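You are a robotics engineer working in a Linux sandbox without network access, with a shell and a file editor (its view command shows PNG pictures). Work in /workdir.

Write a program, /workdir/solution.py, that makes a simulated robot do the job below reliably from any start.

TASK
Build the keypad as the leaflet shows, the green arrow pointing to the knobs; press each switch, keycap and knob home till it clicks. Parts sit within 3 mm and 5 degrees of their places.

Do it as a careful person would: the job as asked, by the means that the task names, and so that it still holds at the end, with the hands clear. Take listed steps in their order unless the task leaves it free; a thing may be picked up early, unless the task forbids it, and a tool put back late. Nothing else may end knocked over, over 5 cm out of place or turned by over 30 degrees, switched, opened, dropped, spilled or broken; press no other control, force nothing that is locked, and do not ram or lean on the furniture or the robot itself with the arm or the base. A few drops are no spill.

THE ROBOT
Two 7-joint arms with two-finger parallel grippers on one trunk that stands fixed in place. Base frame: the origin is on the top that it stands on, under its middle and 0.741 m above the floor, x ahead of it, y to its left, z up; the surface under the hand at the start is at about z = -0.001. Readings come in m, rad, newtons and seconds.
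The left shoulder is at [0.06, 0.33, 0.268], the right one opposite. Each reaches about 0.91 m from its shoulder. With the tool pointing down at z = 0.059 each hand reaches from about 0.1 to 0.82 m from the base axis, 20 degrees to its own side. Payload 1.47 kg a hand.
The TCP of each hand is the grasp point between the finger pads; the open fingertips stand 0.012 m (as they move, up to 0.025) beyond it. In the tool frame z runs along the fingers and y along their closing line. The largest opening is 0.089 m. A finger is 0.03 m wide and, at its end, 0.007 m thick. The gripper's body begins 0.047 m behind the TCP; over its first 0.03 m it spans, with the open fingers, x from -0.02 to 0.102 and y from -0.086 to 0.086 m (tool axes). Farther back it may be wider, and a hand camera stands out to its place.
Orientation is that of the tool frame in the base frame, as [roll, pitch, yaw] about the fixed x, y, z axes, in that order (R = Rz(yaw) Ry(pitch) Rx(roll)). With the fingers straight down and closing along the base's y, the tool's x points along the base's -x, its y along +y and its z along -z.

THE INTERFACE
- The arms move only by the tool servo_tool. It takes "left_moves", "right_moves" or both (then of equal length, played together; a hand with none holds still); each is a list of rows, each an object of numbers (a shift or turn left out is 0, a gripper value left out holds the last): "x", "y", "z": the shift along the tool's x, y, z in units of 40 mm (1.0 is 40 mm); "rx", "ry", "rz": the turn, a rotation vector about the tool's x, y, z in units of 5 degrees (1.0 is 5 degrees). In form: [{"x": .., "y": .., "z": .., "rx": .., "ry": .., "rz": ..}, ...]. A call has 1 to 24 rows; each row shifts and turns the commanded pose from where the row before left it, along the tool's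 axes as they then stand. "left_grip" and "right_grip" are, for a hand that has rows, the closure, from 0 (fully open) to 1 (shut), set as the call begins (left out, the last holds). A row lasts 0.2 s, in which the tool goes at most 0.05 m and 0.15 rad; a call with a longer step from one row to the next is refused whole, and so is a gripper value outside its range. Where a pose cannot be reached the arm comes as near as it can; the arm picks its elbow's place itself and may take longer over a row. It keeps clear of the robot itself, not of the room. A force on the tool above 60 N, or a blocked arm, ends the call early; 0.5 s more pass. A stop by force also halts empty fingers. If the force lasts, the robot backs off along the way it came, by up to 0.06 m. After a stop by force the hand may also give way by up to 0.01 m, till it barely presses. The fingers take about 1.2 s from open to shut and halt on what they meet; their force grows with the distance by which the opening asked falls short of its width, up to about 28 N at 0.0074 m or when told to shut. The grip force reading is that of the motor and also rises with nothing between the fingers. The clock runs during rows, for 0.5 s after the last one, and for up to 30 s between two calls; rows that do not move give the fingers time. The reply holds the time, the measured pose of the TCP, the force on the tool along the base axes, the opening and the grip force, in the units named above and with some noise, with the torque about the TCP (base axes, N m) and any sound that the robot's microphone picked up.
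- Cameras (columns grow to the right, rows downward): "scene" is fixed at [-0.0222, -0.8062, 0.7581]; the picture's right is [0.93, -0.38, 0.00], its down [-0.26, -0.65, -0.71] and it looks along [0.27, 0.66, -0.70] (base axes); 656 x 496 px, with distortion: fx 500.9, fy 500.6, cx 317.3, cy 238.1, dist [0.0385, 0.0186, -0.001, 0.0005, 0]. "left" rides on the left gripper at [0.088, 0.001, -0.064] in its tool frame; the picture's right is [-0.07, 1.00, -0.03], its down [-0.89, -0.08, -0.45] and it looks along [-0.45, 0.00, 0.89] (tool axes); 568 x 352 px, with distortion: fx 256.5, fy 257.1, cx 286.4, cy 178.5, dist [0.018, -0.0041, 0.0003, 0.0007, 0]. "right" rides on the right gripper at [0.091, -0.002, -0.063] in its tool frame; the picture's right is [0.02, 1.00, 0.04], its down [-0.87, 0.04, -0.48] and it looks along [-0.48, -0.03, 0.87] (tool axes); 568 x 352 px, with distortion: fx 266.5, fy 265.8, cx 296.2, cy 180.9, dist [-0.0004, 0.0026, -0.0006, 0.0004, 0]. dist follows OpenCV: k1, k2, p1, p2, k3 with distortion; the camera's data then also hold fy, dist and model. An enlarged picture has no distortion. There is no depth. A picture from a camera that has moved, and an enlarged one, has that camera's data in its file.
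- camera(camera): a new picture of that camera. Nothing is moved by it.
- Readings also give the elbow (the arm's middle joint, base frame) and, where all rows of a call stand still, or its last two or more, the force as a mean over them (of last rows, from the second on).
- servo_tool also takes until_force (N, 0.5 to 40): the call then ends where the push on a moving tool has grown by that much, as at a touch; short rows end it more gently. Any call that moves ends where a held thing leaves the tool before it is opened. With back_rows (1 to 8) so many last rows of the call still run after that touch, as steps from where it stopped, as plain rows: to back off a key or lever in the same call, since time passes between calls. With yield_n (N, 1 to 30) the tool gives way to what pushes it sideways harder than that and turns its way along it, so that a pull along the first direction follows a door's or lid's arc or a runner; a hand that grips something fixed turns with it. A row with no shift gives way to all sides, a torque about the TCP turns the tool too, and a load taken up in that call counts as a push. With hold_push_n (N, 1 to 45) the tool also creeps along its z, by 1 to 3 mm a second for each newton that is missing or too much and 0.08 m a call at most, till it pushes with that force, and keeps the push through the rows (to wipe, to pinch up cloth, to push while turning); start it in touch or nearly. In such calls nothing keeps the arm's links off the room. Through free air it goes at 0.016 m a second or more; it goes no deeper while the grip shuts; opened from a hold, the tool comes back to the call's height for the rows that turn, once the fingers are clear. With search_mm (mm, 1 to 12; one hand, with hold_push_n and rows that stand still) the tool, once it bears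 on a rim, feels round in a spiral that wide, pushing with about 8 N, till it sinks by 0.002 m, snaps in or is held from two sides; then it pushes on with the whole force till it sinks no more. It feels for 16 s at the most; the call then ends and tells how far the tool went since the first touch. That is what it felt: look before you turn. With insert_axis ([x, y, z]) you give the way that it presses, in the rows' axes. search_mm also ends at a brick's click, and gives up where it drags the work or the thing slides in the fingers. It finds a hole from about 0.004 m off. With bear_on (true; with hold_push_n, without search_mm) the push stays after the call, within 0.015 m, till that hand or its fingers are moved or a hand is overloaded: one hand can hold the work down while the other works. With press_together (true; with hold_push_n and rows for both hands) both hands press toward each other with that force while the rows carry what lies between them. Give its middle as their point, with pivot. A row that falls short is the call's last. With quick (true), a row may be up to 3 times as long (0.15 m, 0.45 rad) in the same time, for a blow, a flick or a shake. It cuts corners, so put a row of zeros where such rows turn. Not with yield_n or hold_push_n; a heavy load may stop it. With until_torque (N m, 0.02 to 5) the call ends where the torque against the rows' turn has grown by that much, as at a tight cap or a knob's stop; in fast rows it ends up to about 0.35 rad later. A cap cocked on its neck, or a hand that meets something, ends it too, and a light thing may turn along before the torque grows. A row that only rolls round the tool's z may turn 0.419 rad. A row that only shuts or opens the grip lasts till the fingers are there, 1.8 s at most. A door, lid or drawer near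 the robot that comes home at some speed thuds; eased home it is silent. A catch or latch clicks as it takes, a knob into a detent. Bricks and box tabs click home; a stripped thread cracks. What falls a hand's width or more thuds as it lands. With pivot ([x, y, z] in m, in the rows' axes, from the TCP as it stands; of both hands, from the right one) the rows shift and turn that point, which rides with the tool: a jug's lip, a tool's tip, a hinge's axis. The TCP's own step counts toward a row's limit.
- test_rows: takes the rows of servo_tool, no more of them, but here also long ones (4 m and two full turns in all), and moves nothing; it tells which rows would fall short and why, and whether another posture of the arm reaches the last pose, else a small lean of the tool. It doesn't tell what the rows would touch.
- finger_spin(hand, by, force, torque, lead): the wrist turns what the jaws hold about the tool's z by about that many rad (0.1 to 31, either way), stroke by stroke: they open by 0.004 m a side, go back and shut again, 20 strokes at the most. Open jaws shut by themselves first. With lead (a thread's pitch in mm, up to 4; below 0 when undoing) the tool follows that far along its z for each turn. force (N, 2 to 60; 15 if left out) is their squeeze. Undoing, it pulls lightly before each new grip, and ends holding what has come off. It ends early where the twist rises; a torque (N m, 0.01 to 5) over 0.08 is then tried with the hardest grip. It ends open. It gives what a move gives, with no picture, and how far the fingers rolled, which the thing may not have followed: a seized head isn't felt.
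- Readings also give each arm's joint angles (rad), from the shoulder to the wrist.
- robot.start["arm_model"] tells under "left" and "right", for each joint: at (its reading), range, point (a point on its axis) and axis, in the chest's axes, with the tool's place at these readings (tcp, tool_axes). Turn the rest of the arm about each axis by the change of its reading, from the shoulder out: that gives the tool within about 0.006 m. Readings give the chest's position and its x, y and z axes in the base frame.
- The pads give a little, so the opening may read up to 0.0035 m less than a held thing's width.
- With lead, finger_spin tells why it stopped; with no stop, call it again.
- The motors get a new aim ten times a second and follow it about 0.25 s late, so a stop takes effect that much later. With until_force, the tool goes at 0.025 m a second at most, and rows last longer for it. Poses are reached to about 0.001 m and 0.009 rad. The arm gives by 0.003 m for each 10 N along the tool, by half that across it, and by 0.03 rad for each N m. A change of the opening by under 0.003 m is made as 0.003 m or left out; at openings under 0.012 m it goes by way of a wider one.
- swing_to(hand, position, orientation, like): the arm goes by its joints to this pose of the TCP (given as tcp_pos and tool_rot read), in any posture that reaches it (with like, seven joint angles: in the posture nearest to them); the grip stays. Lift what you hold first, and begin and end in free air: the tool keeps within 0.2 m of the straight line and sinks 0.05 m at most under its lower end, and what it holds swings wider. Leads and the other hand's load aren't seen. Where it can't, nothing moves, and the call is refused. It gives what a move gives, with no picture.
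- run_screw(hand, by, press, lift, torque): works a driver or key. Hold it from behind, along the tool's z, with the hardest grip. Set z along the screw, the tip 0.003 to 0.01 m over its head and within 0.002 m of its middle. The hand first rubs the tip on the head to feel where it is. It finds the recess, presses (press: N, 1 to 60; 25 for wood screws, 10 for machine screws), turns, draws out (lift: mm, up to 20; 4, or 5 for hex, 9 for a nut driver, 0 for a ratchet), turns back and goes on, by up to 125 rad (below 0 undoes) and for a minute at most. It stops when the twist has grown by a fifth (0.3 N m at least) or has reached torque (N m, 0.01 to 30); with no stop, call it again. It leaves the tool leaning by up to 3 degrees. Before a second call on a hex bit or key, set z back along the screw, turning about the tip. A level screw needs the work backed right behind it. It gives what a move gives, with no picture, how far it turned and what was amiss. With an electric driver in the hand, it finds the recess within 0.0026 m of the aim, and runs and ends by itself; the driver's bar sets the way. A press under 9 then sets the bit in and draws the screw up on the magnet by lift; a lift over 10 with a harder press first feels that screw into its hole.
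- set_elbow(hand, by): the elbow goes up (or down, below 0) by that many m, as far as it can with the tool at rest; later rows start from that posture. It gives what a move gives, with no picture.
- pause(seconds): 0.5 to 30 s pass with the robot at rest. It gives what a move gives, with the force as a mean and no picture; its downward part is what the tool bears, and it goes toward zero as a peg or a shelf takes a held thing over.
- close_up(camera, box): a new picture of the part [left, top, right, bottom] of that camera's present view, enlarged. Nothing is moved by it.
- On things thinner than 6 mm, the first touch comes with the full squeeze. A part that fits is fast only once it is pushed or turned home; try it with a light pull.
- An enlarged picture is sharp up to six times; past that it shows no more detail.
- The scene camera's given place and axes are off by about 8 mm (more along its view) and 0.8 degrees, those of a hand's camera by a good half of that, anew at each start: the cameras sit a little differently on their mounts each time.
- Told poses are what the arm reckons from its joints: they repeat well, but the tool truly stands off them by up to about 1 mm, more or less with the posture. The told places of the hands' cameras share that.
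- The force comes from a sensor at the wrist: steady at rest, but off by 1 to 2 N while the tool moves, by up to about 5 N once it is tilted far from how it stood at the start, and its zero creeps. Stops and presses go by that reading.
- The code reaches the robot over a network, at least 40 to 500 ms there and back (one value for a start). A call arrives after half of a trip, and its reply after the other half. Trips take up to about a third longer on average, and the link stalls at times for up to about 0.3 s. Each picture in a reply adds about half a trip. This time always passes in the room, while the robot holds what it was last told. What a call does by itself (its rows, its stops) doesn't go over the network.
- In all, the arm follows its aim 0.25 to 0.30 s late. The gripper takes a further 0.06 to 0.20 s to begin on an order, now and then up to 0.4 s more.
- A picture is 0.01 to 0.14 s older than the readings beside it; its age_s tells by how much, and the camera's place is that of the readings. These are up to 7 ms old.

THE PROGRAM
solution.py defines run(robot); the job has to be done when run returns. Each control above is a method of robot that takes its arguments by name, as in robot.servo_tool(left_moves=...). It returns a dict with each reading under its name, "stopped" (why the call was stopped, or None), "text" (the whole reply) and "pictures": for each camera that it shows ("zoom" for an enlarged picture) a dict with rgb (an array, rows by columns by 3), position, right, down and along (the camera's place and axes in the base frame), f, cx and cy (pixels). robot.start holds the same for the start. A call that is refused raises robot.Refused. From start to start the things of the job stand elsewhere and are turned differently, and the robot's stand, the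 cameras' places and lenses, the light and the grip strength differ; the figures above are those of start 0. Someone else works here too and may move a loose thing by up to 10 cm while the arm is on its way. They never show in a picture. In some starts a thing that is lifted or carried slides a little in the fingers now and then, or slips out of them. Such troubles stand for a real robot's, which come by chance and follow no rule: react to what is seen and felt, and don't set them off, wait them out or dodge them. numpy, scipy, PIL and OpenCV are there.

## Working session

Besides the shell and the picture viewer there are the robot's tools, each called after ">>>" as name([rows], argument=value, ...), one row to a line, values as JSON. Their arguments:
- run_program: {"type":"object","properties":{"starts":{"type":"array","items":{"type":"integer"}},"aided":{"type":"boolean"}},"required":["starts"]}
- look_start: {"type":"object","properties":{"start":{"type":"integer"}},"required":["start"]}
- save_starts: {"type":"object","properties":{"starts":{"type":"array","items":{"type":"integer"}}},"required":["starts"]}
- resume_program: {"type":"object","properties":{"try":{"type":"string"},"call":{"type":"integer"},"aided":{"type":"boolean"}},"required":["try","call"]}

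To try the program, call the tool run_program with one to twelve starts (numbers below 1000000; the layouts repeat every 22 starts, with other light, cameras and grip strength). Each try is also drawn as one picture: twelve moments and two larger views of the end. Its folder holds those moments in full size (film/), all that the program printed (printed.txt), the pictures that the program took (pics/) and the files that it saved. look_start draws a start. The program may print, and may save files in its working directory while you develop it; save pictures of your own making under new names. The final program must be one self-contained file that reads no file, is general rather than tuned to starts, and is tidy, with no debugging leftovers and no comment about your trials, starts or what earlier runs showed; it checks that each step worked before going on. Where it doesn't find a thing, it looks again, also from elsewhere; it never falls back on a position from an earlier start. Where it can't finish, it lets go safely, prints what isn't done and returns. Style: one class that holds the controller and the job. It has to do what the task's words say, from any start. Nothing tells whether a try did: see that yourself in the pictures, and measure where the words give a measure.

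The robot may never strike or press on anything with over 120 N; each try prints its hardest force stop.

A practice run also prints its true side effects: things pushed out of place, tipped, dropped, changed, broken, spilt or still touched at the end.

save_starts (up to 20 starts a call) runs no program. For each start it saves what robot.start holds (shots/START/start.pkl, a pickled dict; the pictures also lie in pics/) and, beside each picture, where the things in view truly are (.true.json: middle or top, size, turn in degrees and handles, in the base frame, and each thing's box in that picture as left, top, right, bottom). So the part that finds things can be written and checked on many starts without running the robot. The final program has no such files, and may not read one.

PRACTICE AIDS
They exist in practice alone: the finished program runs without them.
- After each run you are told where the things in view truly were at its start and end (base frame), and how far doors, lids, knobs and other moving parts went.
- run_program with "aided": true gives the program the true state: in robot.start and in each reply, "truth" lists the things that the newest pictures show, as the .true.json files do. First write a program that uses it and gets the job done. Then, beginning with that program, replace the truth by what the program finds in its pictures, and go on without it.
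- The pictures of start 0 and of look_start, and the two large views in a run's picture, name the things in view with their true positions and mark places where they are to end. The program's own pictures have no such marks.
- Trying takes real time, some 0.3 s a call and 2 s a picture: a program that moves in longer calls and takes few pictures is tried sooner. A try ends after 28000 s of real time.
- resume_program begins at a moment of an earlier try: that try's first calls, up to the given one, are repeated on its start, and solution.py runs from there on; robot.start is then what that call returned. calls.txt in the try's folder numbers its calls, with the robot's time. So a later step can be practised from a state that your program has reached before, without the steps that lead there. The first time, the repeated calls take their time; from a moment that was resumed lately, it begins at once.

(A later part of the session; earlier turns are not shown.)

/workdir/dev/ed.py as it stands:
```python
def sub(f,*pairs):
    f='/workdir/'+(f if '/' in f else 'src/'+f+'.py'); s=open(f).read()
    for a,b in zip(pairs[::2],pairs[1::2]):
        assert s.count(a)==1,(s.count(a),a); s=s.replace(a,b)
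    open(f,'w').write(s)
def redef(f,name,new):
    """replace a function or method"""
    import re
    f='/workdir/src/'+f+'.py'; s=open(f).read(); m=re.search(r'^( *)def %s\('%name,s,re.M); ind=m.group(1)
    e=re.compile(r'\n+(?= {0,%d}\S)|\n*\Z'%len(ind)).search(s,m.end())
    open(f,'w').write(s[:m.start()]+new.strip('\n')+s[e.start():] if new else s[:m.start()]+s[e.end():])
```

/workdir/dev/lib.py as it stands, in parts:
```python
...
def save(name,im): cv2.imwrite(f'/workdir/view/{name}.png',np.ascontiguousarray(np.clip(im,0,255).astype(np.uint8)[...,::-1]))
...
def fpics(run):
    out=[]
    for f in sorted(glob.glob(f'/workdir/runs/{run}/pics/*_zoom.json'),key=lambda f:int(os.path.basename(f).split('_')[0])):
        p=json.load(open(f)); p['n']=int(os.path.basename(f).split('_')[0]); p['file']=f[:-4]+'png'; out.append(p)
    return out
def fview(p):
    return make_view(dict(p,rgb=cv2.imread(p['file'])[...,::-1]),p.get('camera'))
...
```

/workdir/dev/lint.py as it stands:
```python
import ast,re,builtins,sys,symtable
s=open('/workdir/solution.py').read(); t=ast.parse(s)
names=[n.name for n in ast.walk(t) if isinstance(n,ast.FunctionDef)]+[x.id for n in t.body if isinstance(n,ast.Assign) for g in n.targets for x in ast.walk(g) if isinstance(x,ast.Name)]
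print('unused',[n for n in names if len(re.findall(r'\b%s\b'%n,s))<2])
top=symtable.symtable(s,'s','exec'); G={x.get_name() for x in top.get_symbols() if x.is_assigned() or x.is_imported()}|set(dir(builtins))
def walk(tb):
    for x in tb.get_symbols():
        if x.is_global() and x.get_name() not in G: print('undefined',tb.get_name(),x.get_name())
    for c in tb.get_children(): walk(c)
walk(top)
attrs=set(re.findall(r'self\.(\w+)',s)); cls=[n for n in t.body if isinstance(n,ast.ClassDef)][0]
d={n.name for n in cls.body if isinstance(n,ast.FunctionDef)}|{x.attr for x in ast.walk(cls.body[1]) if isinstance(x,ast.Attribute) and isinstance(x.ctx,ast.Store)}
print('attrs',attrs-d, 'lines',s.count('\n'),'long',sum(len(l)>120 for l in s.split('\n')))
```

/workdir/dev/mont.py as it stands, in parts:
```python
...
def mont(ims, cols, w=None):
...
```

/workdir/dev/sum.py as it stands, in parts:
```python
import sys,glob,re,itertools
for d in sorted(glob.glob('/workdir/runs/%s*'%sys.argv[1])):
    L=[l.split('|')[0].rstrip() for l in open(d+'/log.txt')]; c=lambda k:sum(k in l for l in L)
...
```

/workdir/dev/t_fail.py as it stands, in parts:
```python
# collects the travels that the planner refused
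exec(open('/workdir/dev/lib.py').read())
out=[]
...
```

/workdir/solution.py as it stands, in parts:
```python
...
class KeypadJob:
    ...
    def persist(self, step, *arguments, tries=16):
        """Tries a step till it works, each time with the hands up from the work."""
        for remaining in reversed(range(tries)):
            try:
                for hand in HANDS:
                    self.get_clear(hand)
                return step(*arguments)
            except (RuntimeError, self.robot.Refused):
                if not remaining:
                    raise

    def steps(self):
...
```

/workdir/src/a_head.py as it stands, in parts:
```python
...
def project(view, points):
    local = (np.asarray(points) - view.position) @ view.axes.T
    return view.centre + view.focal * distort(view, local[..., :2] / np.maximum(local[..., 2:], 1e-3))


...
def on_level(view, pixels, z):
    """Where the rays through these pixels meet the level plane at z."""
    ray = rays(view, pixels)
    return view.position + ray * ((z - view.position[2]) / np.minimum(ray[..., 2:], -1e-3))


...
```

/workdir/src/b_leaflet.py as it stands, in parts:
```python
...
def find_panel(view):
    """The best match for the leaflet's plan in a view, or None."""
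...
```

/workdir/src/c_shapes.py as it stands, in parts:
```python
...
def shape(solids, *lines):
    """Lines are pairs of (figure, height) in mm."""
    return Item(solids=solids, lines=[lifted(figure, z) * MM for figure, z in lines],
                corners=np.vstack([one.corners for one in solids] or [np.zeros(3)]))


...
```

>>> run_program(starts=[4411,4412,4413,4414,4415,4416,4417,4418,4419,4420,4421])

```text
start 4411: the program ran to its end; ended at 966 s after 589 calls; force stops 0; side effects: none; picture: runs/033_start4411/film.png
truly, at the start (base frame, m): keypad case middle [0.215, -0.036, 0.009], turned -169.0 degrees; key switch middle [0.173, 0.116, -0.001], turned 35.0 degrees; blue keycap middle [0.434, -0.379, -0.002], turned -118.0 degrees; key switch middle [0.127, 0.145, -0.001], turned -127.0 degrees; green keycap middle [0.409, 0.083, -0.002], turned 106.0 degrees; key switch middle [0.226, 0.311, -0.001], turned 24.0 degrees; purple keycap middle [0.311, -0.256, -0.002], turned -165.0 degrees; key switch middle [0.333, -0.071, -0.001], turned -129.0 degrees; yellow keycap middle [0.425, -0.153, -0.002], turned -68.0 degrees; key switch middle [0.416, -0.044, -0.001], turned -168.0 degrees; red keycap middle [0.326, 0.026, -0.002], turned -179.0 degrees; key switch middle [0.174, 0.033, -0.001], turned -64.0 degrees; white keycap middle [0.398, 0.017, -0.002], turned 53.0 degrees; key switch middle [0.279, 0.364, -0.001], turned -7.0 degrees; black keycap middle [0.513, -0.188, -0.002], turned -152.0 degrees; brass knob middle [0.23, -0.295, -0.001], turned 117.0 degrees
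truly, at the end (base frame, m): keypad case middle [0.213, -0.037, 0.009], turned -169.0 degrees; key switch middle [0.267, -0.004, 0.017], turned 11.0 degrees; blue keycap middle [0.262, -0.049, 0.027], turned -169.0 degrees; key switch middle [0.242, -0.008, 0.017], turned -169.0 degrees; green keycap middle [0.238, -0.054, 0.027], turned -170.0 degrees; key switch middle [0.218, -0.013, 0.017], turned 101.0 degrees; purple keycap middle [0.214, -0.058, 0.027], turned -170.0 degrees; key switch middle [0.262, -0.049, 0.017], turned -170.0 degrees; yellow keycap middle [0.267, -0.004, 0.027], turned -80.0 degrees; key switch middle [0.238, -0.054, 0.017], turned -170.0 degrees; red keycap middle [0.242, -0.008, 0.027], turned -170.0 degrees; key switch middle [0.214, -0.058, 0.017], turned 11.0 degrees; white keycap middle [0.218, -0.013, 0.027], turned 10.0 degrees; key switch middle [0.193, -0.018, 0.017], turned 101.0 degrees; black keycap middle [0.193, -0.018, 0.027], turned -170.0 degrees; brass knob middle [0.156, -0.025, 0.024], turned 66.0 degrees
The keypad is built.

start 4412: the program ran to its end; ended at 913 s after 559 calls; force stops 0; side effects: none; picture: runs/033_start4412/film.png
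truly, at the start (base frame, m): keypad case middle [0.299, -0.094, 0.01], turned -93.0 degrees; key switch middle [0.248, 0.299, 0.0], turned -13.0 degrees; red keycap middle [0.33, -0.243, -0.001], turned 122.0 degrees; key switch middle [0.351, 0.113, 0.0], turned -6.0 degrees; green keycap middle [0.169, -0.238, -0.001], turned 12.0 degrees; key switch middle [0.41, -0.039, 0.0], turned -146.0 degrees; white keycap middle [0.212, -0.032, -0.001], turned 147.0 degrees; key switch middle [0.133, -0.031, 0.0], turned 147.0 degrees; yellow keycap middle [0.393, -0.118, -0.001], turned 108.0 degrees; key switch middle [0.403, 0.341, 0.0], turned -176.0 degrees; purple keycap middle [0.123, -0.144, -0.001], turned -176.0 degrees; key switch middle [0.276, 0.017, 0.0], turned 165.0 degrees; blue keycap middle [0.251, -0.396, -0.001], turned -76.0 degrees; key switch middle [0.213, 0.224, 0.0], turned 150.0 degrees; black keycap middle [0.329, 0.029, -0.001], turned -8.0 degrees; brass knob middle [0.072, -0.22, 0.0], turned -139.0 degrees
truly, at the end (base frame, m): keypad case middle [0.299, -0.094, 0.01], turned -93.0 degrees; key switch middle [0.276, -0.083, 0.018], turned -3.0 degrees; red keycap middle [0.324, -0.047, 0.028], turned 87.0 degrees; key switch middle [0.324, -0.047, 0.018], turned -3.0 degrees; green keycap middle [0.322, -0.073, 0.028], turned -93.0 degrees; key switch middle [0.274, -0.109, 0.018], turned 177.0 degrees; white keycap middle [0.321, -0.099, 0.028], turned 177.0 degrees; yellow keycap middle [0.279, -0.032, 0.028], turned 177.0 degrees; key switch middle [0.279, -0.032, 0.018], turned 177.0 degrees; purple keycap middle [0.277, -0.058, 0.028], turned 177.0 degrees; blue keycap middle [0.276, -0.083, 0.028], turned -3.0 degrees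; key switch middle [0.277, -0.058, 0.018], turned 177.0 degrees; black keycap middle [0.274, -0.109, 0.028], turned -3.0 degrees; brass knob middle [0.272, -0.148, 0.026], turned -138.0 degrees; brass knob middle [0.318, -0.151, 0.026], turned 58.0 degrees; leaflet middle [0.567, -0.012, 0.119], turned -109.0 degrees
The keypad is built.

start 4413: the program ran to its end; ended at 841 s after 667 calls; force stops 0; side effects: none; picture: runs/033_start4413/film.png
truly, at the start (base frame, m): keypad case middle [0.34, -0.14, 0.013], turned 125.0 degrees; key switch middle [0.489, 0.116, 0.003], turned -111.0 degrees; black keycap middle [0.304, -0.369, 0.002], turned 78.0 degrees; key switch middle [0.495, 0.221, 0.003], turned -116.0 degrees; green keycap middle [0.22, -0.504, 0.002], turned 57.0 degrees; key switch middle [0.186, -0.188, 0.003], turned 52.0 degrees; yellow keycap middle [0.263, -0.269, 0.002], turned 95.0 degrees; key switch middle [0.409, 0.264, 0.003], turned 73.0 degrees; purple keycap middle [0.432, -0.447, 0.002], turned -77.0 degrees; key switch middle [0.447, 0.08, 0.003], turned 52.0 degrees; blue keycap middle [0.365, -0.284, 0.002], turned 94.0 degrees; key switch middle [0.186, 0.059, 0.003], turned 174.0 degrees; red keycap middle [0.367, -0.324, 0.002], turned 151.0 degrees; brass knob middle [0.297, -0.288, 0.003], turned -91.0 degrees; brass knob middle [0.138, -0.379, 0.003], turned -123.0 degrees; leaflet middle [0.6, -0.198, 0.131], turned -86.0 degrees
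truly, at the end (base frame, m): keypad case middle [0.342, -0.134, 0.013], turned 124.0 degrees; key switch middle [0.323, -0.143, 0.02], turned -145.0 degrees; black keycap middle [0.351, -0.183, 0.03], turned 35.0 degrees; key switch middle [0.393, -0.169, 0.02], turned -146.0 degrees; green keycap middle [0.337, -0.163, 0.03], turned 125.0 degrees; key switch middle [0.351, -0.183, 0.02], turned 34.0 degrees; white keycap middle [0.323, -0.143, 0.03], turned -55.0 degrees; key switch middle [0.337, -0.163, 0.02], turned -56.0 degrees; yellow keycap middle [0.393, -0.169, 0.03], turned 35.0 degrees; key switch middle [0.366, -0.129, 0.02], turned 34.0 degrees; purple keycap middle [0.38, -0.149, 0.03], turned -56.0 degrees; key switch middle [0.38, -0.149, 0.02], turned 124.0 degrees; blue keycap middle [0.366, -0.129, 0.03], turned 124.0 degrees; key switch middle [0.352, -0.108, 0.02], turned -146.0 degrees; red keycap middle [0.352, -0.108, 0.03], turned 124.0 degrees; brass knob middle [0.296, -0.102, 0.028], turned -101.0 degrees
The keypad is built.

start 4414: the program ran to its end; ended at 750 s after 564 calls; force stops 0; side effects: none; picture: runs/033_start4414/film.png
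truly, at the start (base frame, m): keypad case middle [0.329, -0.045, 0.014], turned -7.0 degrees; key switch middle [0.241, 0.11, 0.004], turned -151.0 degrees; black keycap middle [0.201, 0.001, 0.003], turned 42.0 degrees; key switch middle [0.261, 0.23, 0.004], turned -102.0 degrees; green keycap middle [0.261, -0.35, 0.003], turned -108.0 degrees; key switch middle [0.428, 0.046, 0.004], turned 114.0 degrees; purple keycap middle [0.21, -0.21, 0.003], turned 35.0 degrees; key switch middle [0.268, 0.342, 0.004], turned 32.0 degrees; yellow keycap middle [0.258, -0.125, 0.003], turned 55.0 degrees; key switch middle [0.457, 0.152, 0.004], turned 143.0 degrees; blue keycap middle [0.129, -0.139, 0.003], turned 170.0 degrees; key switch middle [0.545, 0.172, 0.004], turned -161.0 degrees; white keycap middle [0.132, -0.249, 0.003], turned -90.0 degrees; key switch middle [0.302, -0.161, 0.004], turned -15.0 degrees; red keycap middle [0.16, -0.174, 0.003], turned -110.0 degrees; brass knob middle [0.146, 0.021, 0.004], turned 23.0 degrees
truly, at the end (base frame, m): keypad case middle [0.329, -0.045, 0.014], turned -7.0 degrees; key switch middle [0.267, -0.061, 0.022], turned 173.0 degrees; black keycap middle [0.285, -0.018, 0.032], turned 84.0 degrees; key switch middle [0.292, -0.064, 0.022], turned -97.0 degrees; green keycap middle [0.31, -0.021, 0.032], turned -7.0 degrees; key switch middle [0.31, -0.021, 0.022], turned 173.0 degrees; purple keycap middle [0.335, -0.024, 0.032], turned 83.0 degrees; key switch middle [0.342, -0.07, 0.022], turned 83.0 degrees; yellow keycap middle [0.267, -0.061, 0.032], turned 83.0 degrees; key switch middle [0.335, -0.024, 0.022], turned 83.0 degrees; blue keycap middle [0.292, -0.064, 0.032], turned 173.0 degrees; key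 switch middle [0.317, -0.067, 0.022], turned -97.0 degrees; white keycap middle [0.317, -0.067, 0.032], turned -97.0 degrees; key switch middle [0.285, -0.018, 0.022], turned -7.0 degrees; red keycap middle [0.342, -0.07, 0.032], turned -97.0 degrees; brass knob middle [0.385, -0.03, 0.03], turned 23.0 degrees
The keypad is built.

start 4415: the program ran to its end; ended at 889 s after 587 calls; force stops 0; side effects: none; picture: runs/033_start4415/film.png
truly, at the start (base frame, m): keypad case middle [0.226, -0.04, 0.011], turned -83.0 degrees; key switch middle [0.348, 0.16, 0.002], turned 160.0 degrees; black keycap middle [0.272, -0.349, 0.0], turned -149.0 degrees; key switch middle [0.316, 0.074, 0.002], turned -141.0 degrees; green keycap middle [0.349, -0.218, 0.0], turned -87.0 degrees; key switch middle [0.13, -0.059, 0.002], turned 119.0 degrees; purple keycap middle [0.46, -0.24, 0.0], turned 176.0 degrees; key switch middle [0.07, 0.233, 0.002], turned -90.0 degrees; yellow keycap middle [0.362, -0.454, 0.0], turned 161.0 degrees; key switch middle [0.031, 0.093, 0.002], turned 176.0 degrees; blue keycap middle [0.422, -0.35, 0.0], turned 111.0 degrees; key switch middle [0.306, 0.16, 0.002], turned -8.0 degrees; white keycap middle [0.356, -0.039, 0.0], turned 118.0 degrees; key switch middle [0.338, -0.004, 0.002], turned -63.0 degrees; red keycap middle [0.365, -0.401, 0.0], turned -17.0 degrees; brass knob middle [0.066, -0.06, 0.002], turned 179.0 degrees
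truly, at the end (base frame, m): keypad case middle [0.226, -0.04, 0.011], turned -83.0 degrees; key switch middle [0.202, -0.034, 0.019], turned 97.0 degrees; black keycap middle [0.241, 0.009, 0.029], turned -173.0 degrees; key switch middle [0.247, -0.041, 0.019], turned -173.0 degrees; green keycap middle [0.244, -0.016, 0.029], turned -84.0 degrees; key switch middle [0.196, 0.016, 0.019], turned 97.0 degrees; purple keycap middle [0.247, -0.041, 0.029], turned -174.0 degrees; key switch middle [0.205, -0.058, 0.019], turned -82.0 degrees; yellow keycap middle [0.196, 0.016, 0.029], turned 97.0 degrees; key switch middle [0.199, -0.009, 0.019], turned -173.0 degrees; blue keycap middle [0.199, -0.009, 0.029], turned 97.0 degrees; white keycap middle [0.202, -0.034, 0.029], turned -173.0 degrees; key switch middle [0.244, -0.016, 0.019], turned -84.0 degrees; red keycap middle [0.205, -0.058, 0.029], turned 7.0 degrees; brass knob middle [0.209, -0.096, 0.027], turned -173.0 degrees; brass knob middle [0.253, -0.091, 0.027], turned 6.0 degrees
The keypad is built.

start 4416: the program ran to its end; ended at 749 s after 525 calls; force stops 0; side effects: none; picture: runs/033_start4416/film.png
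truly, at the start (base frame, m): keypad case middle [0.295, 0.119, 0.008], turned 179.0 degrees; black keycap middle [0.128, -0.113, -0.003], turned 98.0 degrees; key switch middle [0.474, 0.236, -0.001], turned -70.0 degrees; green keycap middle [0.323, 0.03, -0.003], turned -92.0 degrees; key switch middle [0.457, 0.168, -0.001], turned -15.0 degrees; purple keycap middle [0.265, -0.075, -0.003], turned 104.0 degrees; key switch middle [0.245, 0.258, -0.001], turned -4.0 degrees; yellow keycap middle [0.221, -0.074, -0.003], turned 152.0 degrees; key switch middle [0.386, 0.011, -0.001], turned -115.0 degrees; blue keycap middle [0.251, -0.301, -0.003], turned 123.0 degrees; key switch middle [0.373, -0.06, -0.001], turned 160.0 degrees; white keycap middle [0.201, -0.377, -0.003], turned 123.0 degrees; red keycap middle [0.289, 0.269, -0.003], turned -90.0 degrees; brass knob middle [0.388, -0.112, -0.001], turned 177.0 degrees; brass knob middle [0.283, -0.238, -0.001], turned 98.0 degrees; leaflet middle [0.573, -0.069, 0.121], turned -94.0 degrees
truly, at the end (base frame, m): keypad case middle [0.293, 0.119, 0.008], turned 178.0 degrees; black keycap middle [0.339, 0.096, 0.026], turned 90.0 degrees; key switch middle [0.289, 0.098, 0.016], turned -92.0 degrees; key switch middle [0.303, 0.142, 0.016], turned -2.0 degrees; purple keycap middle [0.289, 0.098, 0.026], turned 88.0 degrees; yellow keycap middle [0.353, 0.14, 0.026], turned 178.0 degrees; key switch middle [0.278, 0.142, 0.016], turned -92.0 degrees; blue keycap middle [0.328, 0.141, 0.026], turned 88.0 degrees; key switch middle [0.314, 0.097, 0.016], turned 88.0 degrees; white keycap middle [0.303, 0.142, 0.026], turned 88.0 degrees; red keycap middle [0.278, 0.142, 0.026], turned -92.0 degrees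; brass knob middle [0.238, 0.1, 0.024], turned -173.0 degrees; brass knob middle [0.24, 0.144, 0.024], turned 109.0 degrees; leaflet middle [0.573, -0.069, 0.121], turned -94.0 degrees
The keypad is built.

start 4417: the program ran to its end; ended at 657 s after 503 calls; force stops 0; side effects: none; picture: runs/033_start4417/film.png
truly, at the start (base frame, m): keypad case middle [0.346, -0.093, 0.01], turned 147.0 degrees; key switch middle [0.222, 0.348, 0.001], turned -57.0 degrees; purple keycap middle [0.201, -0.278, -0.001], turned 136.0 degrees; key switch middle [0.395, 0.295, 0.001], turned 50.0 degrees; green keycap middle [0.175, 0.039, -0.001], turned -179.0 degrees; key switch middle [0.363, 0.002, 0.001], turned 8.0 degrees; blue keycap middle [0.355, -0.316, -0.001], turned 9.0 degrees; key switch middle [0.321, 0.026, 0.001], turned -85.0 degrees; yellow keycap middle [0.15, -0.044, -0.001], turned 95.0 degrees; key switch middle [0.448, 0.068, 0.001], turned -178.0 degrees; red keycap middle [0.151, -0.088, -0.001], turned -57.0 degrees; key switch middle [0.478, 0.12, 0.001], turned 13.0 degrees; white keycap middle [0.274, -0.28, -0.001], turned -76.0 degrees; key switch middle [0.571, 0.192, 0.001], turned -114.0 degrees; black keycap middle [0.158, -0.344, -0.001], turned -80.0 degrees; brass knob middle [0.202, -0.07, 0.001], turned 147.0 degrees
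truly, at the end (base frame, m): keypad case middle [0.345, -0.092, 0.01], turned 147.0 degrees; purple keycap middle [0.372, -0.134, 0.027], turned 57.0 degrees; key switch middle [0.345, -0.065, 0.018], turned -33.0 degrees; green keycap middle [0.352, -0.121, 0.027], turned 147.0 degrees; key switch middle [0.352, -0.121, 0.018], turned -33.0 degrees; blue keycap middle [0.331, -0.108, 0.027], turned -33.0 degrees; yellow keycap middle [0.406, -0.105, 0.027], turned 57.0 degrees; key switch middle [0.386, -0.091, 0.018], turned 147.0 degrees; red keycap middle [0.386, -0.091, 0.027], turned -34.0 degrees; key switch middle [0.365, -0.078, 0.018], turned 57.0 degrees; white keycap middle [0.365, -0.078, 0.027], turned -33.0 degrees; key switch middle [0.372, -0.134, 0.018], turned -123.0 degrees; black keycap middle [0.345, -0.065, 0.027], turned -121.0 degrees; brass knob middle [0.313, -0.044, 0.025], turned 172.0 degrees; brass knob middle [0.29, -0.081, 0.025], turned 49.0 degrees; leaflet middle [0.592, -0.113, 0.132], turned -94.0 degrees
The keypad is built.

start 4418: the program ran to its end; ended at 665 s after 547 calls; force stops 0; side effects: none; picture: runs/033_start4418/film.png
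truly, at the start (base frame, m): keypad case middle [0.158, 0.055, 0.01], turned -28.0 degrees; key switch middle [0.183, 0.309, 0.0], turned 112.0 degrees; purple keycap middle [0.242, -0.269, -0.002], turned -68.0 degrees; key switch middle [0.122, 0.206, 0.0], turned -92.0 degrees; green keycap middle [0.357, -0.299, -0.002], turned -120.0 degrees; key switch middle [0.389, 0.152, 0.0], turned -124.0 degrees; blue keycap middle [0.447, -0.135, -0.002], turned -116.0 degrees; key switch middle [0.381, 0.286, 0.0], turned -94.0 degrees; yellow keycap middle [0.361, -0.181, -0.002], turned 160.0 degrees; key switch middle [0.2, 0.484, 0.0], turned 2.0 degrees; red keycap middle [0.422, -0.279, -0.002], turned 4.0 degrees; white keycap middle [0.408, -0.042, -0.002], turned 105.0 degrees; key switch middle [0.281, 0.158, 0.0], turned -64.0 degrees; black keycap middle [0.285, -0.112, -0.002], turned -128.0 degrees; brass knob middle [0.373, 0.077, 0.0], turned -7.0 degrees; brass knob middle [0.369, -0.056, 0.0], turned 29.0 degrees
truly, at the end (base frame, m): keypad case middle [0.158, 0.054, 0.01], turned -28.0 degrees; key switch middle [0.139, 0.037, 0.018], turned 62.0 degrees; purple keycap middle [0.126, 0.095, 0.028], turned -28.0 degrees; green keycap middle [0.149, 0.083, 0.028], turned -28.0 degrees; key switch middle [0.126, 0.095, 0.018], turned -118.0 degrees; blue keycap middle [0.171, 0.071, 0.028], turned -28.0 degrees; key switch middle [0.171, 0.071, 0.018], turned -118.0 degrees; yellow keycap middle [0.094, 0.061, 0.028], turned 152.0 degrees; red keycap middle [0.116, 0.049, 0.028], turned -28.0 degrees; key switch middle [0.161, 0.025, 0.018], turned -27.0 degrees; white keycap middle [0.139, 0.037, 0.028], turned 62.0 degrees; key switch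 middle [0.149, 0.083, 0.018], turned 152.0 degrees; black keycap middle [0.161, 0.025, 0.028], turned -118.0 degrees; brass knob middle [0.216, 0.047, 0.025], turned -15.0 degrees; brass knob middle [0.195, 0.007, 0.025], turned 12.0 degrees; leaflet middle [0.574, 0.147, 0.123], turned -101.0 degrees
The keypad is built.

start 4419: the program ran to its end; ended at 970 s after 604 calls; force stops 0; side effects: none; picture: runs/033_start4419/film.png
truly, at the start (base frame, m): keypad case middle [0.226, -0.092, 0.009], turned -29.0 degrees; key switch middle [0.317, 0.035, -0.001], turned -32.0 degrees; black keycap middle [0.444, -0.178, -0.002], turned -94.0 degrees; key switch middle [0.329, 0.082, -0.001], turned -31.0 degrees; green keycap middle [0.192, -0.235, -0.002], turned -95.0 degrees; key switch middle [0.25, 0.103, -0.001], turned -151.0 degrees; purple keycap middle [0.094, -0.215, -0.002], turned 18.0 degrees; key switch middle [0.437, 0.177, -0.001], turned 99.0 degrees; yellow keycap middle [0.416, -0.282, -0.002], turned 108.0 degrees; key switch middle [0.368, 0.34, -0.001], turned 9.0 degrees; blue keycap middle [0.445, 0.088, -0.002], turned -167.0 degrees; key switch middle [0.538, 0.134, -0.001], turned -77.0 degrees; white keycap middle [0.287, -0.329, -0.002], turned -62.0 degrees; key switch middle [0.329, 0.332, -0.001], turned -161.0 degrees; red keycap middle [0.239, -0.362, -0.002], turned 118.0 degrees; brass knob middle [0.467, -0.019, -0.001], turned -64.0 degrees
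truly, at the end (base frame, m): keypad case middle [0.226, -0.092, 0.009], turned -28.0 degrees; black keycap middle [0.195, -0.051, 0.027], turned -119.0 degrees; key switch middle [0.239, -0.075, 0.017], turned -118.0 degrees; green keycap middle [0.217, -0.063, 0.027], turned -28.0 degrees; purple keycap middle [0.239, -0.075, 0.027], turned -29.0 degrees; key switch middle [0.195, -0.051, 0.017], turned 62.0 degrees; yellow keycap middle [0.162, -0.084, 0.027], turned 151.0 degrees; key switch middle [0.185, -0.096, 0.017], turned 62.0 degrees; blue keycap middle [0.185, -0.096, 0.027], turned -118.0 degrees; key switch middle [0.229, -0.12, 0.017], turned -28.0 degrees; white keycap middle [0.207, -0.108, 0.027], turned -28.0 degrees; key switch middle [0.207, -0.108, 0.017], turned -118.0 degrees; red keycap middle [0.229, -0.12, 0.027], turned 152.0 degrees; brass knob middle [0.263, -0.139, 0.024], turned -65.0 degrees; brass knob middle [0.284, -0.099, 0.024], turned -52.0 degrees
The keypad is built.

start 4420: the program ran to its end; ended at 861 s after 609 calls; force stops 0; side effects: none; picture: runs/033_start4420/film.png
truly, at the start (base frame, m): keypad case middle [0.509, 0.046, 0.01], turned -162.0 degrees; key switch middle [0.638, -0.075, 0.001], turned -10.0 degrees; black keycap middle [0.218, -0.116, -0.001], turned -53.0 degrees; key switch middle [0.711, 0.23, 0.001], turned -34.0 degrees; green keycap middle [0.377, 0.062, -0.001], turned -143.0 degrees; key switch middle [0.609, -0.029, 0.001], turned -133.0 degrees; purple keycap middle [0.172, 0.211, -0.001], turned 38.0 degrees; key switch middle [0.47, 0.145, 0.001], turned 52.0 degrees; yellow keycap middle [0.112, 0.038, -0.001], turned -26.0 degrees; key switch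 middle [0.574, -0.046, 0.001], turned -32.0 degrees; blue keycap middle [0.644, 0.002, -0.001], turned 86.0 degrees; key switch middle [0.702, -0.054, 0.001], turned 176.0 degrees; white keycap middle [0.523, 0.171, -0.001], turned -102.0 degrees; key switch middle [0.73, 0.314, 0.001], turned 31.0 degrees; red keycap middle [0.253, -0.209, -0.001], turned -94.0 degrees; brass knob middle [0.181, 0.056, 0.001], turned -14.0 degrees
truly, at the end (base frame, m): keypad case middle [0.509, 0.046, 0.01], turned -162.0 degrees; key switch middle [0.487, 0.063, 0.018], turned -72.0 degrees; black keycap middle [0.559, 0.04, 0.027], turned -72.0 degrees; key switch middle [0.559, 0.04, 0.018], turned -72.0 degrees; green keycap middle [0.536, 0.033, 0.027], turned -162.0 degrees; key switch middle [0.536, 0.033, 0.018], turned -162.0 degrees; purple keycap middle [0.512, 0.025, 0.027], turned 108.0 degrees; key switch middle [0.557, 0.086, 0.018], turned 17.0 degrees; yellow keycap middle [0.557, 0.086, 0.027], turned -73.0 degrees; key switch middle [0.512, 0.025, 0.018], turned -72.0 degrees; blue keycap middle [0.534, 0.078, 0.027], turned 107.0 degrees; key switch middle [0.511, 0.07, 0.018], turned 107.0 degrees; white keycap middle [0.511, 0.07, 0.027], turned 107.0 degrees; key switch middle [0.534, 0.078, 0.018], turned 18.0 degrees; red keycap middle [0.487, 0.063, 0.027], turned -72.0 degrees; brass knob middle [0.452, 0.051, 0.025], turned 45.0 degrees
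The keypad is built.

start 4421: the program ran to its end; ended at 882 s after 611 calls; force stops 0; side effects: none; picture: runs/033_start4421/film.png
truly, at the start (base frame, m): keypad case middle [0.353, 0.036, 0.008], turned 18.0 degrees; key switch middle [0.188, 0.223, -0.001], turned 20.0 degrees; purple keycap middle [0.302, -0.081, -0.003], turned -95.0 degrees; key switch middle [0.255, -0.027, -0.001], turned 97.0 degrees; green keycap middle [0.38, -0.236, -0.003], turned 10.0 degrees; key switch middle [0.262, -0.093, -0.001], turned 143.0 degrees; black keycap middle [0.484, -0.062, -0.003], turned -92.0 degrees; key switch middle [0.451, 0.201, -0.001], turned -19.0 degrees; yellow keycap middle [0.401, -0.133, -0.003], turned -8.0 degrees; key switch middle [0.387, 0.23, -0.001], turned -77.0 degrees; white keycap middle [0.212, -0.038, -0.003], turned -60.0 degrees; key switch middle [0.415, 0.17, -0.001], turned 77.0 degrees; red keycap middle [0.364, -0.097, -0.003], turned 157.0 degrees; key switch middle [0.458, 0.301, -0.001], turned -110.0 degrees; blue keycap middle [0.525, -0.254, -0.003], turned 113.0 degrees; brass knob middle [0.423, -0.217, -0.001], turned 176.0 degrees
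truly, at the end (base frame, m): keypad case middle [0.352, 0.034, 0.008], turned 19.0 degrees; purple keycap middle [0.303, 0.039, 0.025], turned -71.0 degrees; green keycap middle [0.326, 0.047, 0.025], turned 18.0 degrees; key switch middle [0.374, 0.018, 0.015], turned 108.0 degrees; black keycap middle [0.349, 0.055, 0.025], turned -71.0 degrees; key switch middle [0.328, 0.003, 0.015], turned 19.0 degrees; yellow keycap middle [0.305, -0.005, 0.025], turned 18.0 degrees; key switch middle [0.349, 0.055, 0.015], turned -71.0 degrees; white keycap middle [0.328, 0.003, 0.025], turned -72.0 degrees; key switch middle [0.305, -0.005, 0.015], turned 109.0 degrees; red keycap middle [0.351, 0.01, 0.025], turned -161.0 degrees; key switch middle [0.351, 0.01, 0.015], turned -162.0 degrees; blue keycap middle [0.374, 0.018, 0.025], turned 109.0 degrees; brass knob middle [0.395, 0.07, 0.023], turned 124.0 degrees; brass knob middle [0.408, 0.03, 0.023], turned 39.0 degrees; leaflet middle [0.637, -0.032, 0.128], turned -71.0 degrees
The keypad is built.
```

```bash
cd /workdir && ls runs/033_start4413 runs/033_start4413/film | head -40; head -c 900 runs/033_start4413/calls.txt; echo; tail -3 runs/033_start4413/calls.txt | cut -c1-300; cat runs/033_start4413/printed.txt; grep -n "SEATS\b.*=\|SOCKETS =\|SHAFTS =" -A2 src/*.py | head -20; cat dev/mont.py; sed -n 1,200p src/b_leaflet.py | grep -n "def \|return Item"
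```

```text
runs/033_start4413:
calls.txt
film
film.png
pics
printed.txt
solution.py

runs/033_start4413/film:
00_0s.png
01_38s.png
02_65s.png
03_105s.png
04_145s.png
05_205s.png
06_264s.png
07_367s.png
08_507s.png
09_662s.png
10_737s.png
11_841s.png
1 0.1 s close_up
2 0.3 s close_up
3 0.4 s close_up
4 2.5 s test_rows
5 4.8 s servo_tool
6 4.9 s close_up
7 5.5 s test_rows
8 8.2 s servo_tool
9 8.3 s close_up
10 8.8 s test_rows
11 11.4 s servo_tool
12 11.4 s close_up
13 12.0 s test_rows
14 14.8 s servo_tool
15 14.8 s close_up
16 15.4 s test_rows
17 18.2 s servo_tool
18 18.2 s close_up
19 18.8 s test_rows
20 21.4 s servo_tool
21 21.4 s close_up
22 22.3 s test_rows
23 23.8 s servo_tool
24 23.9 s close_up
25 25.3 s servo_tool
26 30.7 s servo_tool
27 32.4 s servo_tool
28 33.8 s servo_tool
29 33.8 s close_up
30 34.6 s test_rows
31 37.8 s servo_tool
32 38.8 s set_elbow
33 39.0 s test_rows
34 41.6 s servo_tool
35 41.6 s close_up
36 42.2 s test_rows
37 45.0 s servo_tool
38 45.0 s close_up
39 45.6 s test_rows
40 48.2 s servo_tool
41 48.3 s close_up
42 48.9 s test_rows
43 51.6 s servo_tool
44 51.7 s close_up
45 52.2 s test_rows
46 54.8 s servo_to
665 841.0 s close_up
666 841.1 s close_up
667 841.2 s close_up
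The keypad is built.
src/a_head.py:30:SOCKETS = np.array([(26 * k - 48.6, 22) for k in range(3)] + [(26 * k - 61.6, -24) for k in range(4)]) * MM
src/a_head.py:31:SHAFTS = np.array([(56, 22), (56, -24)]) * MM
src/a_head.py:32:SEATS = np.vstack([SOCKETS, SHAFTS])
src/a_head.py-33-COLOURS = ("red", "yellow", "green", "blue", "purple", "white", "black")
src/a_head.py-34-TRAY_HEIGHT = 12 * MM
import cv2, numpy as np, sys
def mont(ims, cols, w=None):
    if w: ims=[cv2.resize(i,(w,int(i.shape[0]*w/i.shape[1])),interpolation=cv2.INTER_AREA) for i in ims]
    H=max(i.shape[0] for i in ims); W=max(i.shape[1] for i in ims)
    rows=(len(ims)+cols-1)//cols
    out=np.zeros((rows*H,cols*W,3),np.uint8)
    for k,i in enumerate(ims):
        if i.ndim==2: i=np.dstack([i]*3)
        r,c=divmod(k,cols); out[r*H:r*H+i.shape[0],c*W:c*W+i.shape[1]]=i
    return out
if __name__=='__main__':
    out,cols,w=sys.argv[1],int(sys.argv[2]),int(sys.argv[3])
    ims=[]
    for f in sys.argv[4:]:
        i=cv2.imread(f)
        if w: i=cv2.resize(i,(w,int(i.shape[0]*w/i.shape[1])),interpolation=cv2.INTER_AREA)
        cv2.putText(i,f[-28:],(2,12),0,0.4,(0,255,255),1); ims.append(i)
    cv2.imwrite(out,mont(ims,cols))
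16:def read_panel(rgb, quad):
21:    def colour(centres, offsets):
35:def find_panel(view):
48:def locate_leaflet(panels):
50:    def misses(x):
64:    return Item(origin=lifted(x[:3] - axes @ PANEL_PLACE, 0.0), axes=axes)
```

```bash
cd /workdir && cat > dev/verify.py <<'E'
exec(open('/workdir/dev/lib.py').read())
import subprocess
from multiprocessing import Pool
def one(d):
    run=d.split('/')[-1]; ps=fpics(run); best=None
    for p in ps[:14]:
        v=fview(p); pn=find_panel(v)
        if pn:
            a=cv2.contourArea(np.float32(pn.corners))
            if not best or a>best[0]: best=(a,v,pn)
    _,v,pn=best; c=pn.corners.mean(0); r=abs(pn.corners-c).max()*1.15
    leaf=cv2.resize(cv2.getRectSubPix(np.clip(v.rgb*1.3,0,255).astype('u1'),(int(2*r),int(2*r*.8)),tuple(map(float,c))),(250,200))
    wide=[p for p in ps if p['f']<300][-1]; v=fview(wide); z=fview(ps[-1]); mids=[on_level(fview(p),np.array([284.,176.]) if 0 else np.array(fview(p).rgb.shape[1::-1])/2,.027) for p in ps if p['n']>wide['n']]
    if len(mids)<9:
        wide=[p for p in ps if p['f']<300][-2]; v=fview(wide); mids=[on_level(fview(p),np.array(fview(p).rgb.shape[1::-1])/2,.027) for p in ps if wide['n']<p['n']<wide['n']+10]
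    T=np.mean(mids,0); u=project(v,T); dd=v.focal[0]/((T-v.position)@v.axes[2])*.2
    im=cv2.resize(cv2.getRectSubPix(np.clip(v.rgb*1.3,0,255).astype('u1'),(int(dd*1.15),int(dd*.92)),tuple(map(float,u))),(250,200))
    cv2.putText(leaf,run[-4:],(3,16),0,.6,(255,0,0),2)
    print(run,pn.colours)
    return np.hstack([leaf,im])
with Pool(6) as pl: ims=pl.map(one,sorted(glob.glob('/workdir/runs/%s*'%sys.argv[1])))
save('verify'+sys.argv[1],mont(ims,3))
E
python dev/verify.py 033 | sort
```

```text
033_start4411 ['blue', 'green', 'purple', 'yellow', 'red', 'white', 'black']
033_start4412 ['red', 'green', 'white', 'yellow', 'purple', 'blue', 'black']
033_start4413 ['black', 'green', 'white', 'yellow', 'purple', 'blue', 'red']
033_start4414 ['black', 'green', 'purple', 'yellow', 'blue', 'white', 'red']
033_start4415 ['black', 'green', 'purple', 'yellow', 'blue', 'white', 'red']
033_start4416 ['black', 'green', 'purple', 'yellow', 'blue', 'white', 'red']
033_start4417 ['purple', 'green', 'blue', 'yellow', 'red', 'white', 'black']
033_start4418 ['purple', 'green', 'blue', 'yellow', 'red', 'white', 'black']
033_start4419 ['black', 'green', 'purple', 'yellow', 'blue', 'white', 'red']
033_start4420 ['black', 'green', 'purple', 'yellow', 'blue', 'white', 'red']
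033_start4421 ['purple', 'green', 'black', 'yellow', 'white', 'red', 'blue']
```

View /workdir/view/verify033.png

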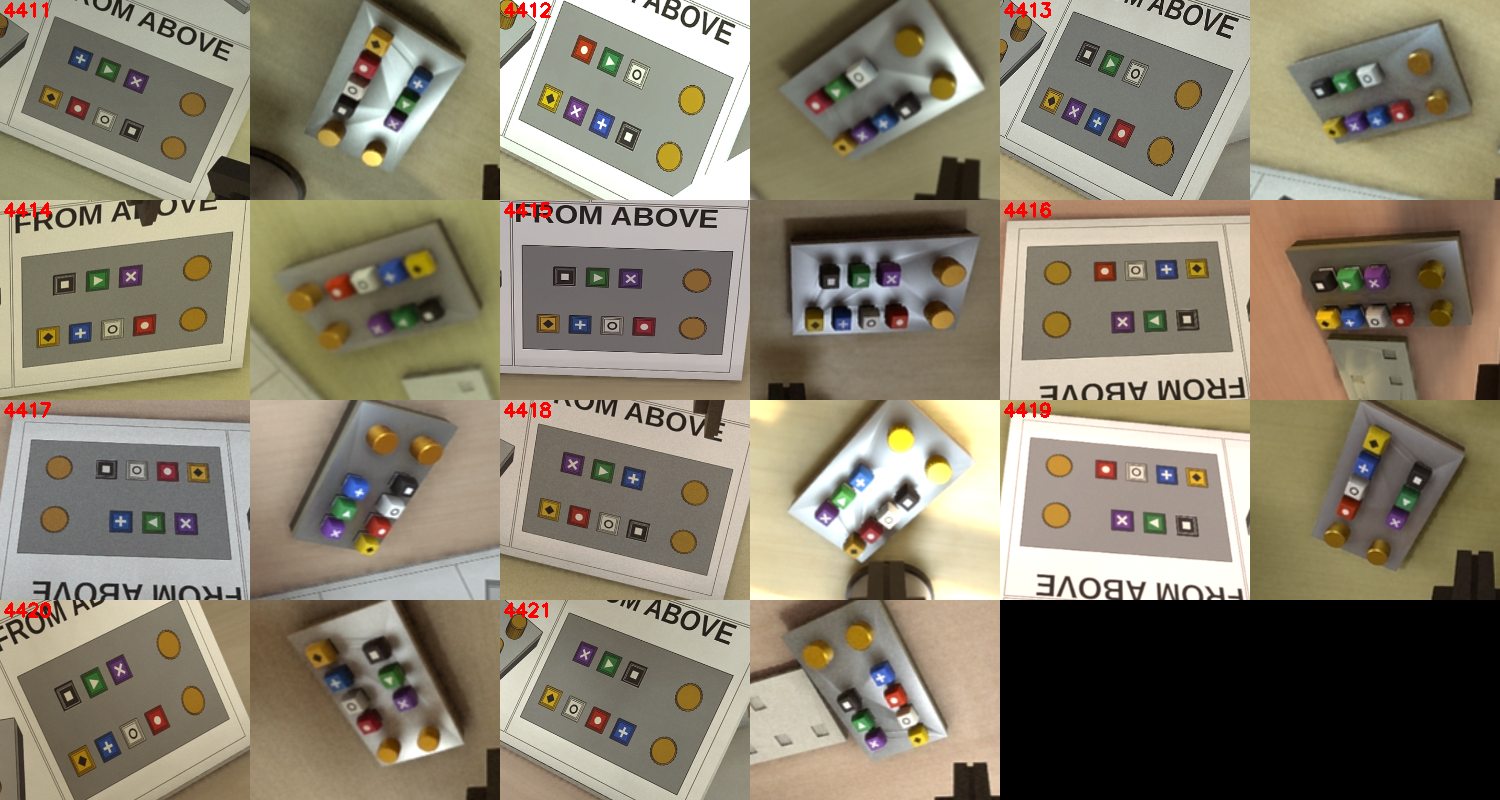

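```bash
cd /workdir && cat > /tmp/e.py <<'E'
exec(open('/workdir/dev/ed.py').read())
sub('g_job','''            except (RuntimeError, self.robot.Refused):
                if not remaining:
                    raise
''','''            except (RuntimeError, self.robot.Refused) as setback:
                if not remaining:
                    raise
                print(f"Trying again: {setback}.")
''')
E
python /tmp/e.py; cat src/*.py > solution.py; python dev/lint.py; cp solution.py old/final3.py; cp src/* old/src7/
```

```text
unused ['__init__']
attrs set() lines 2010 long 0
```

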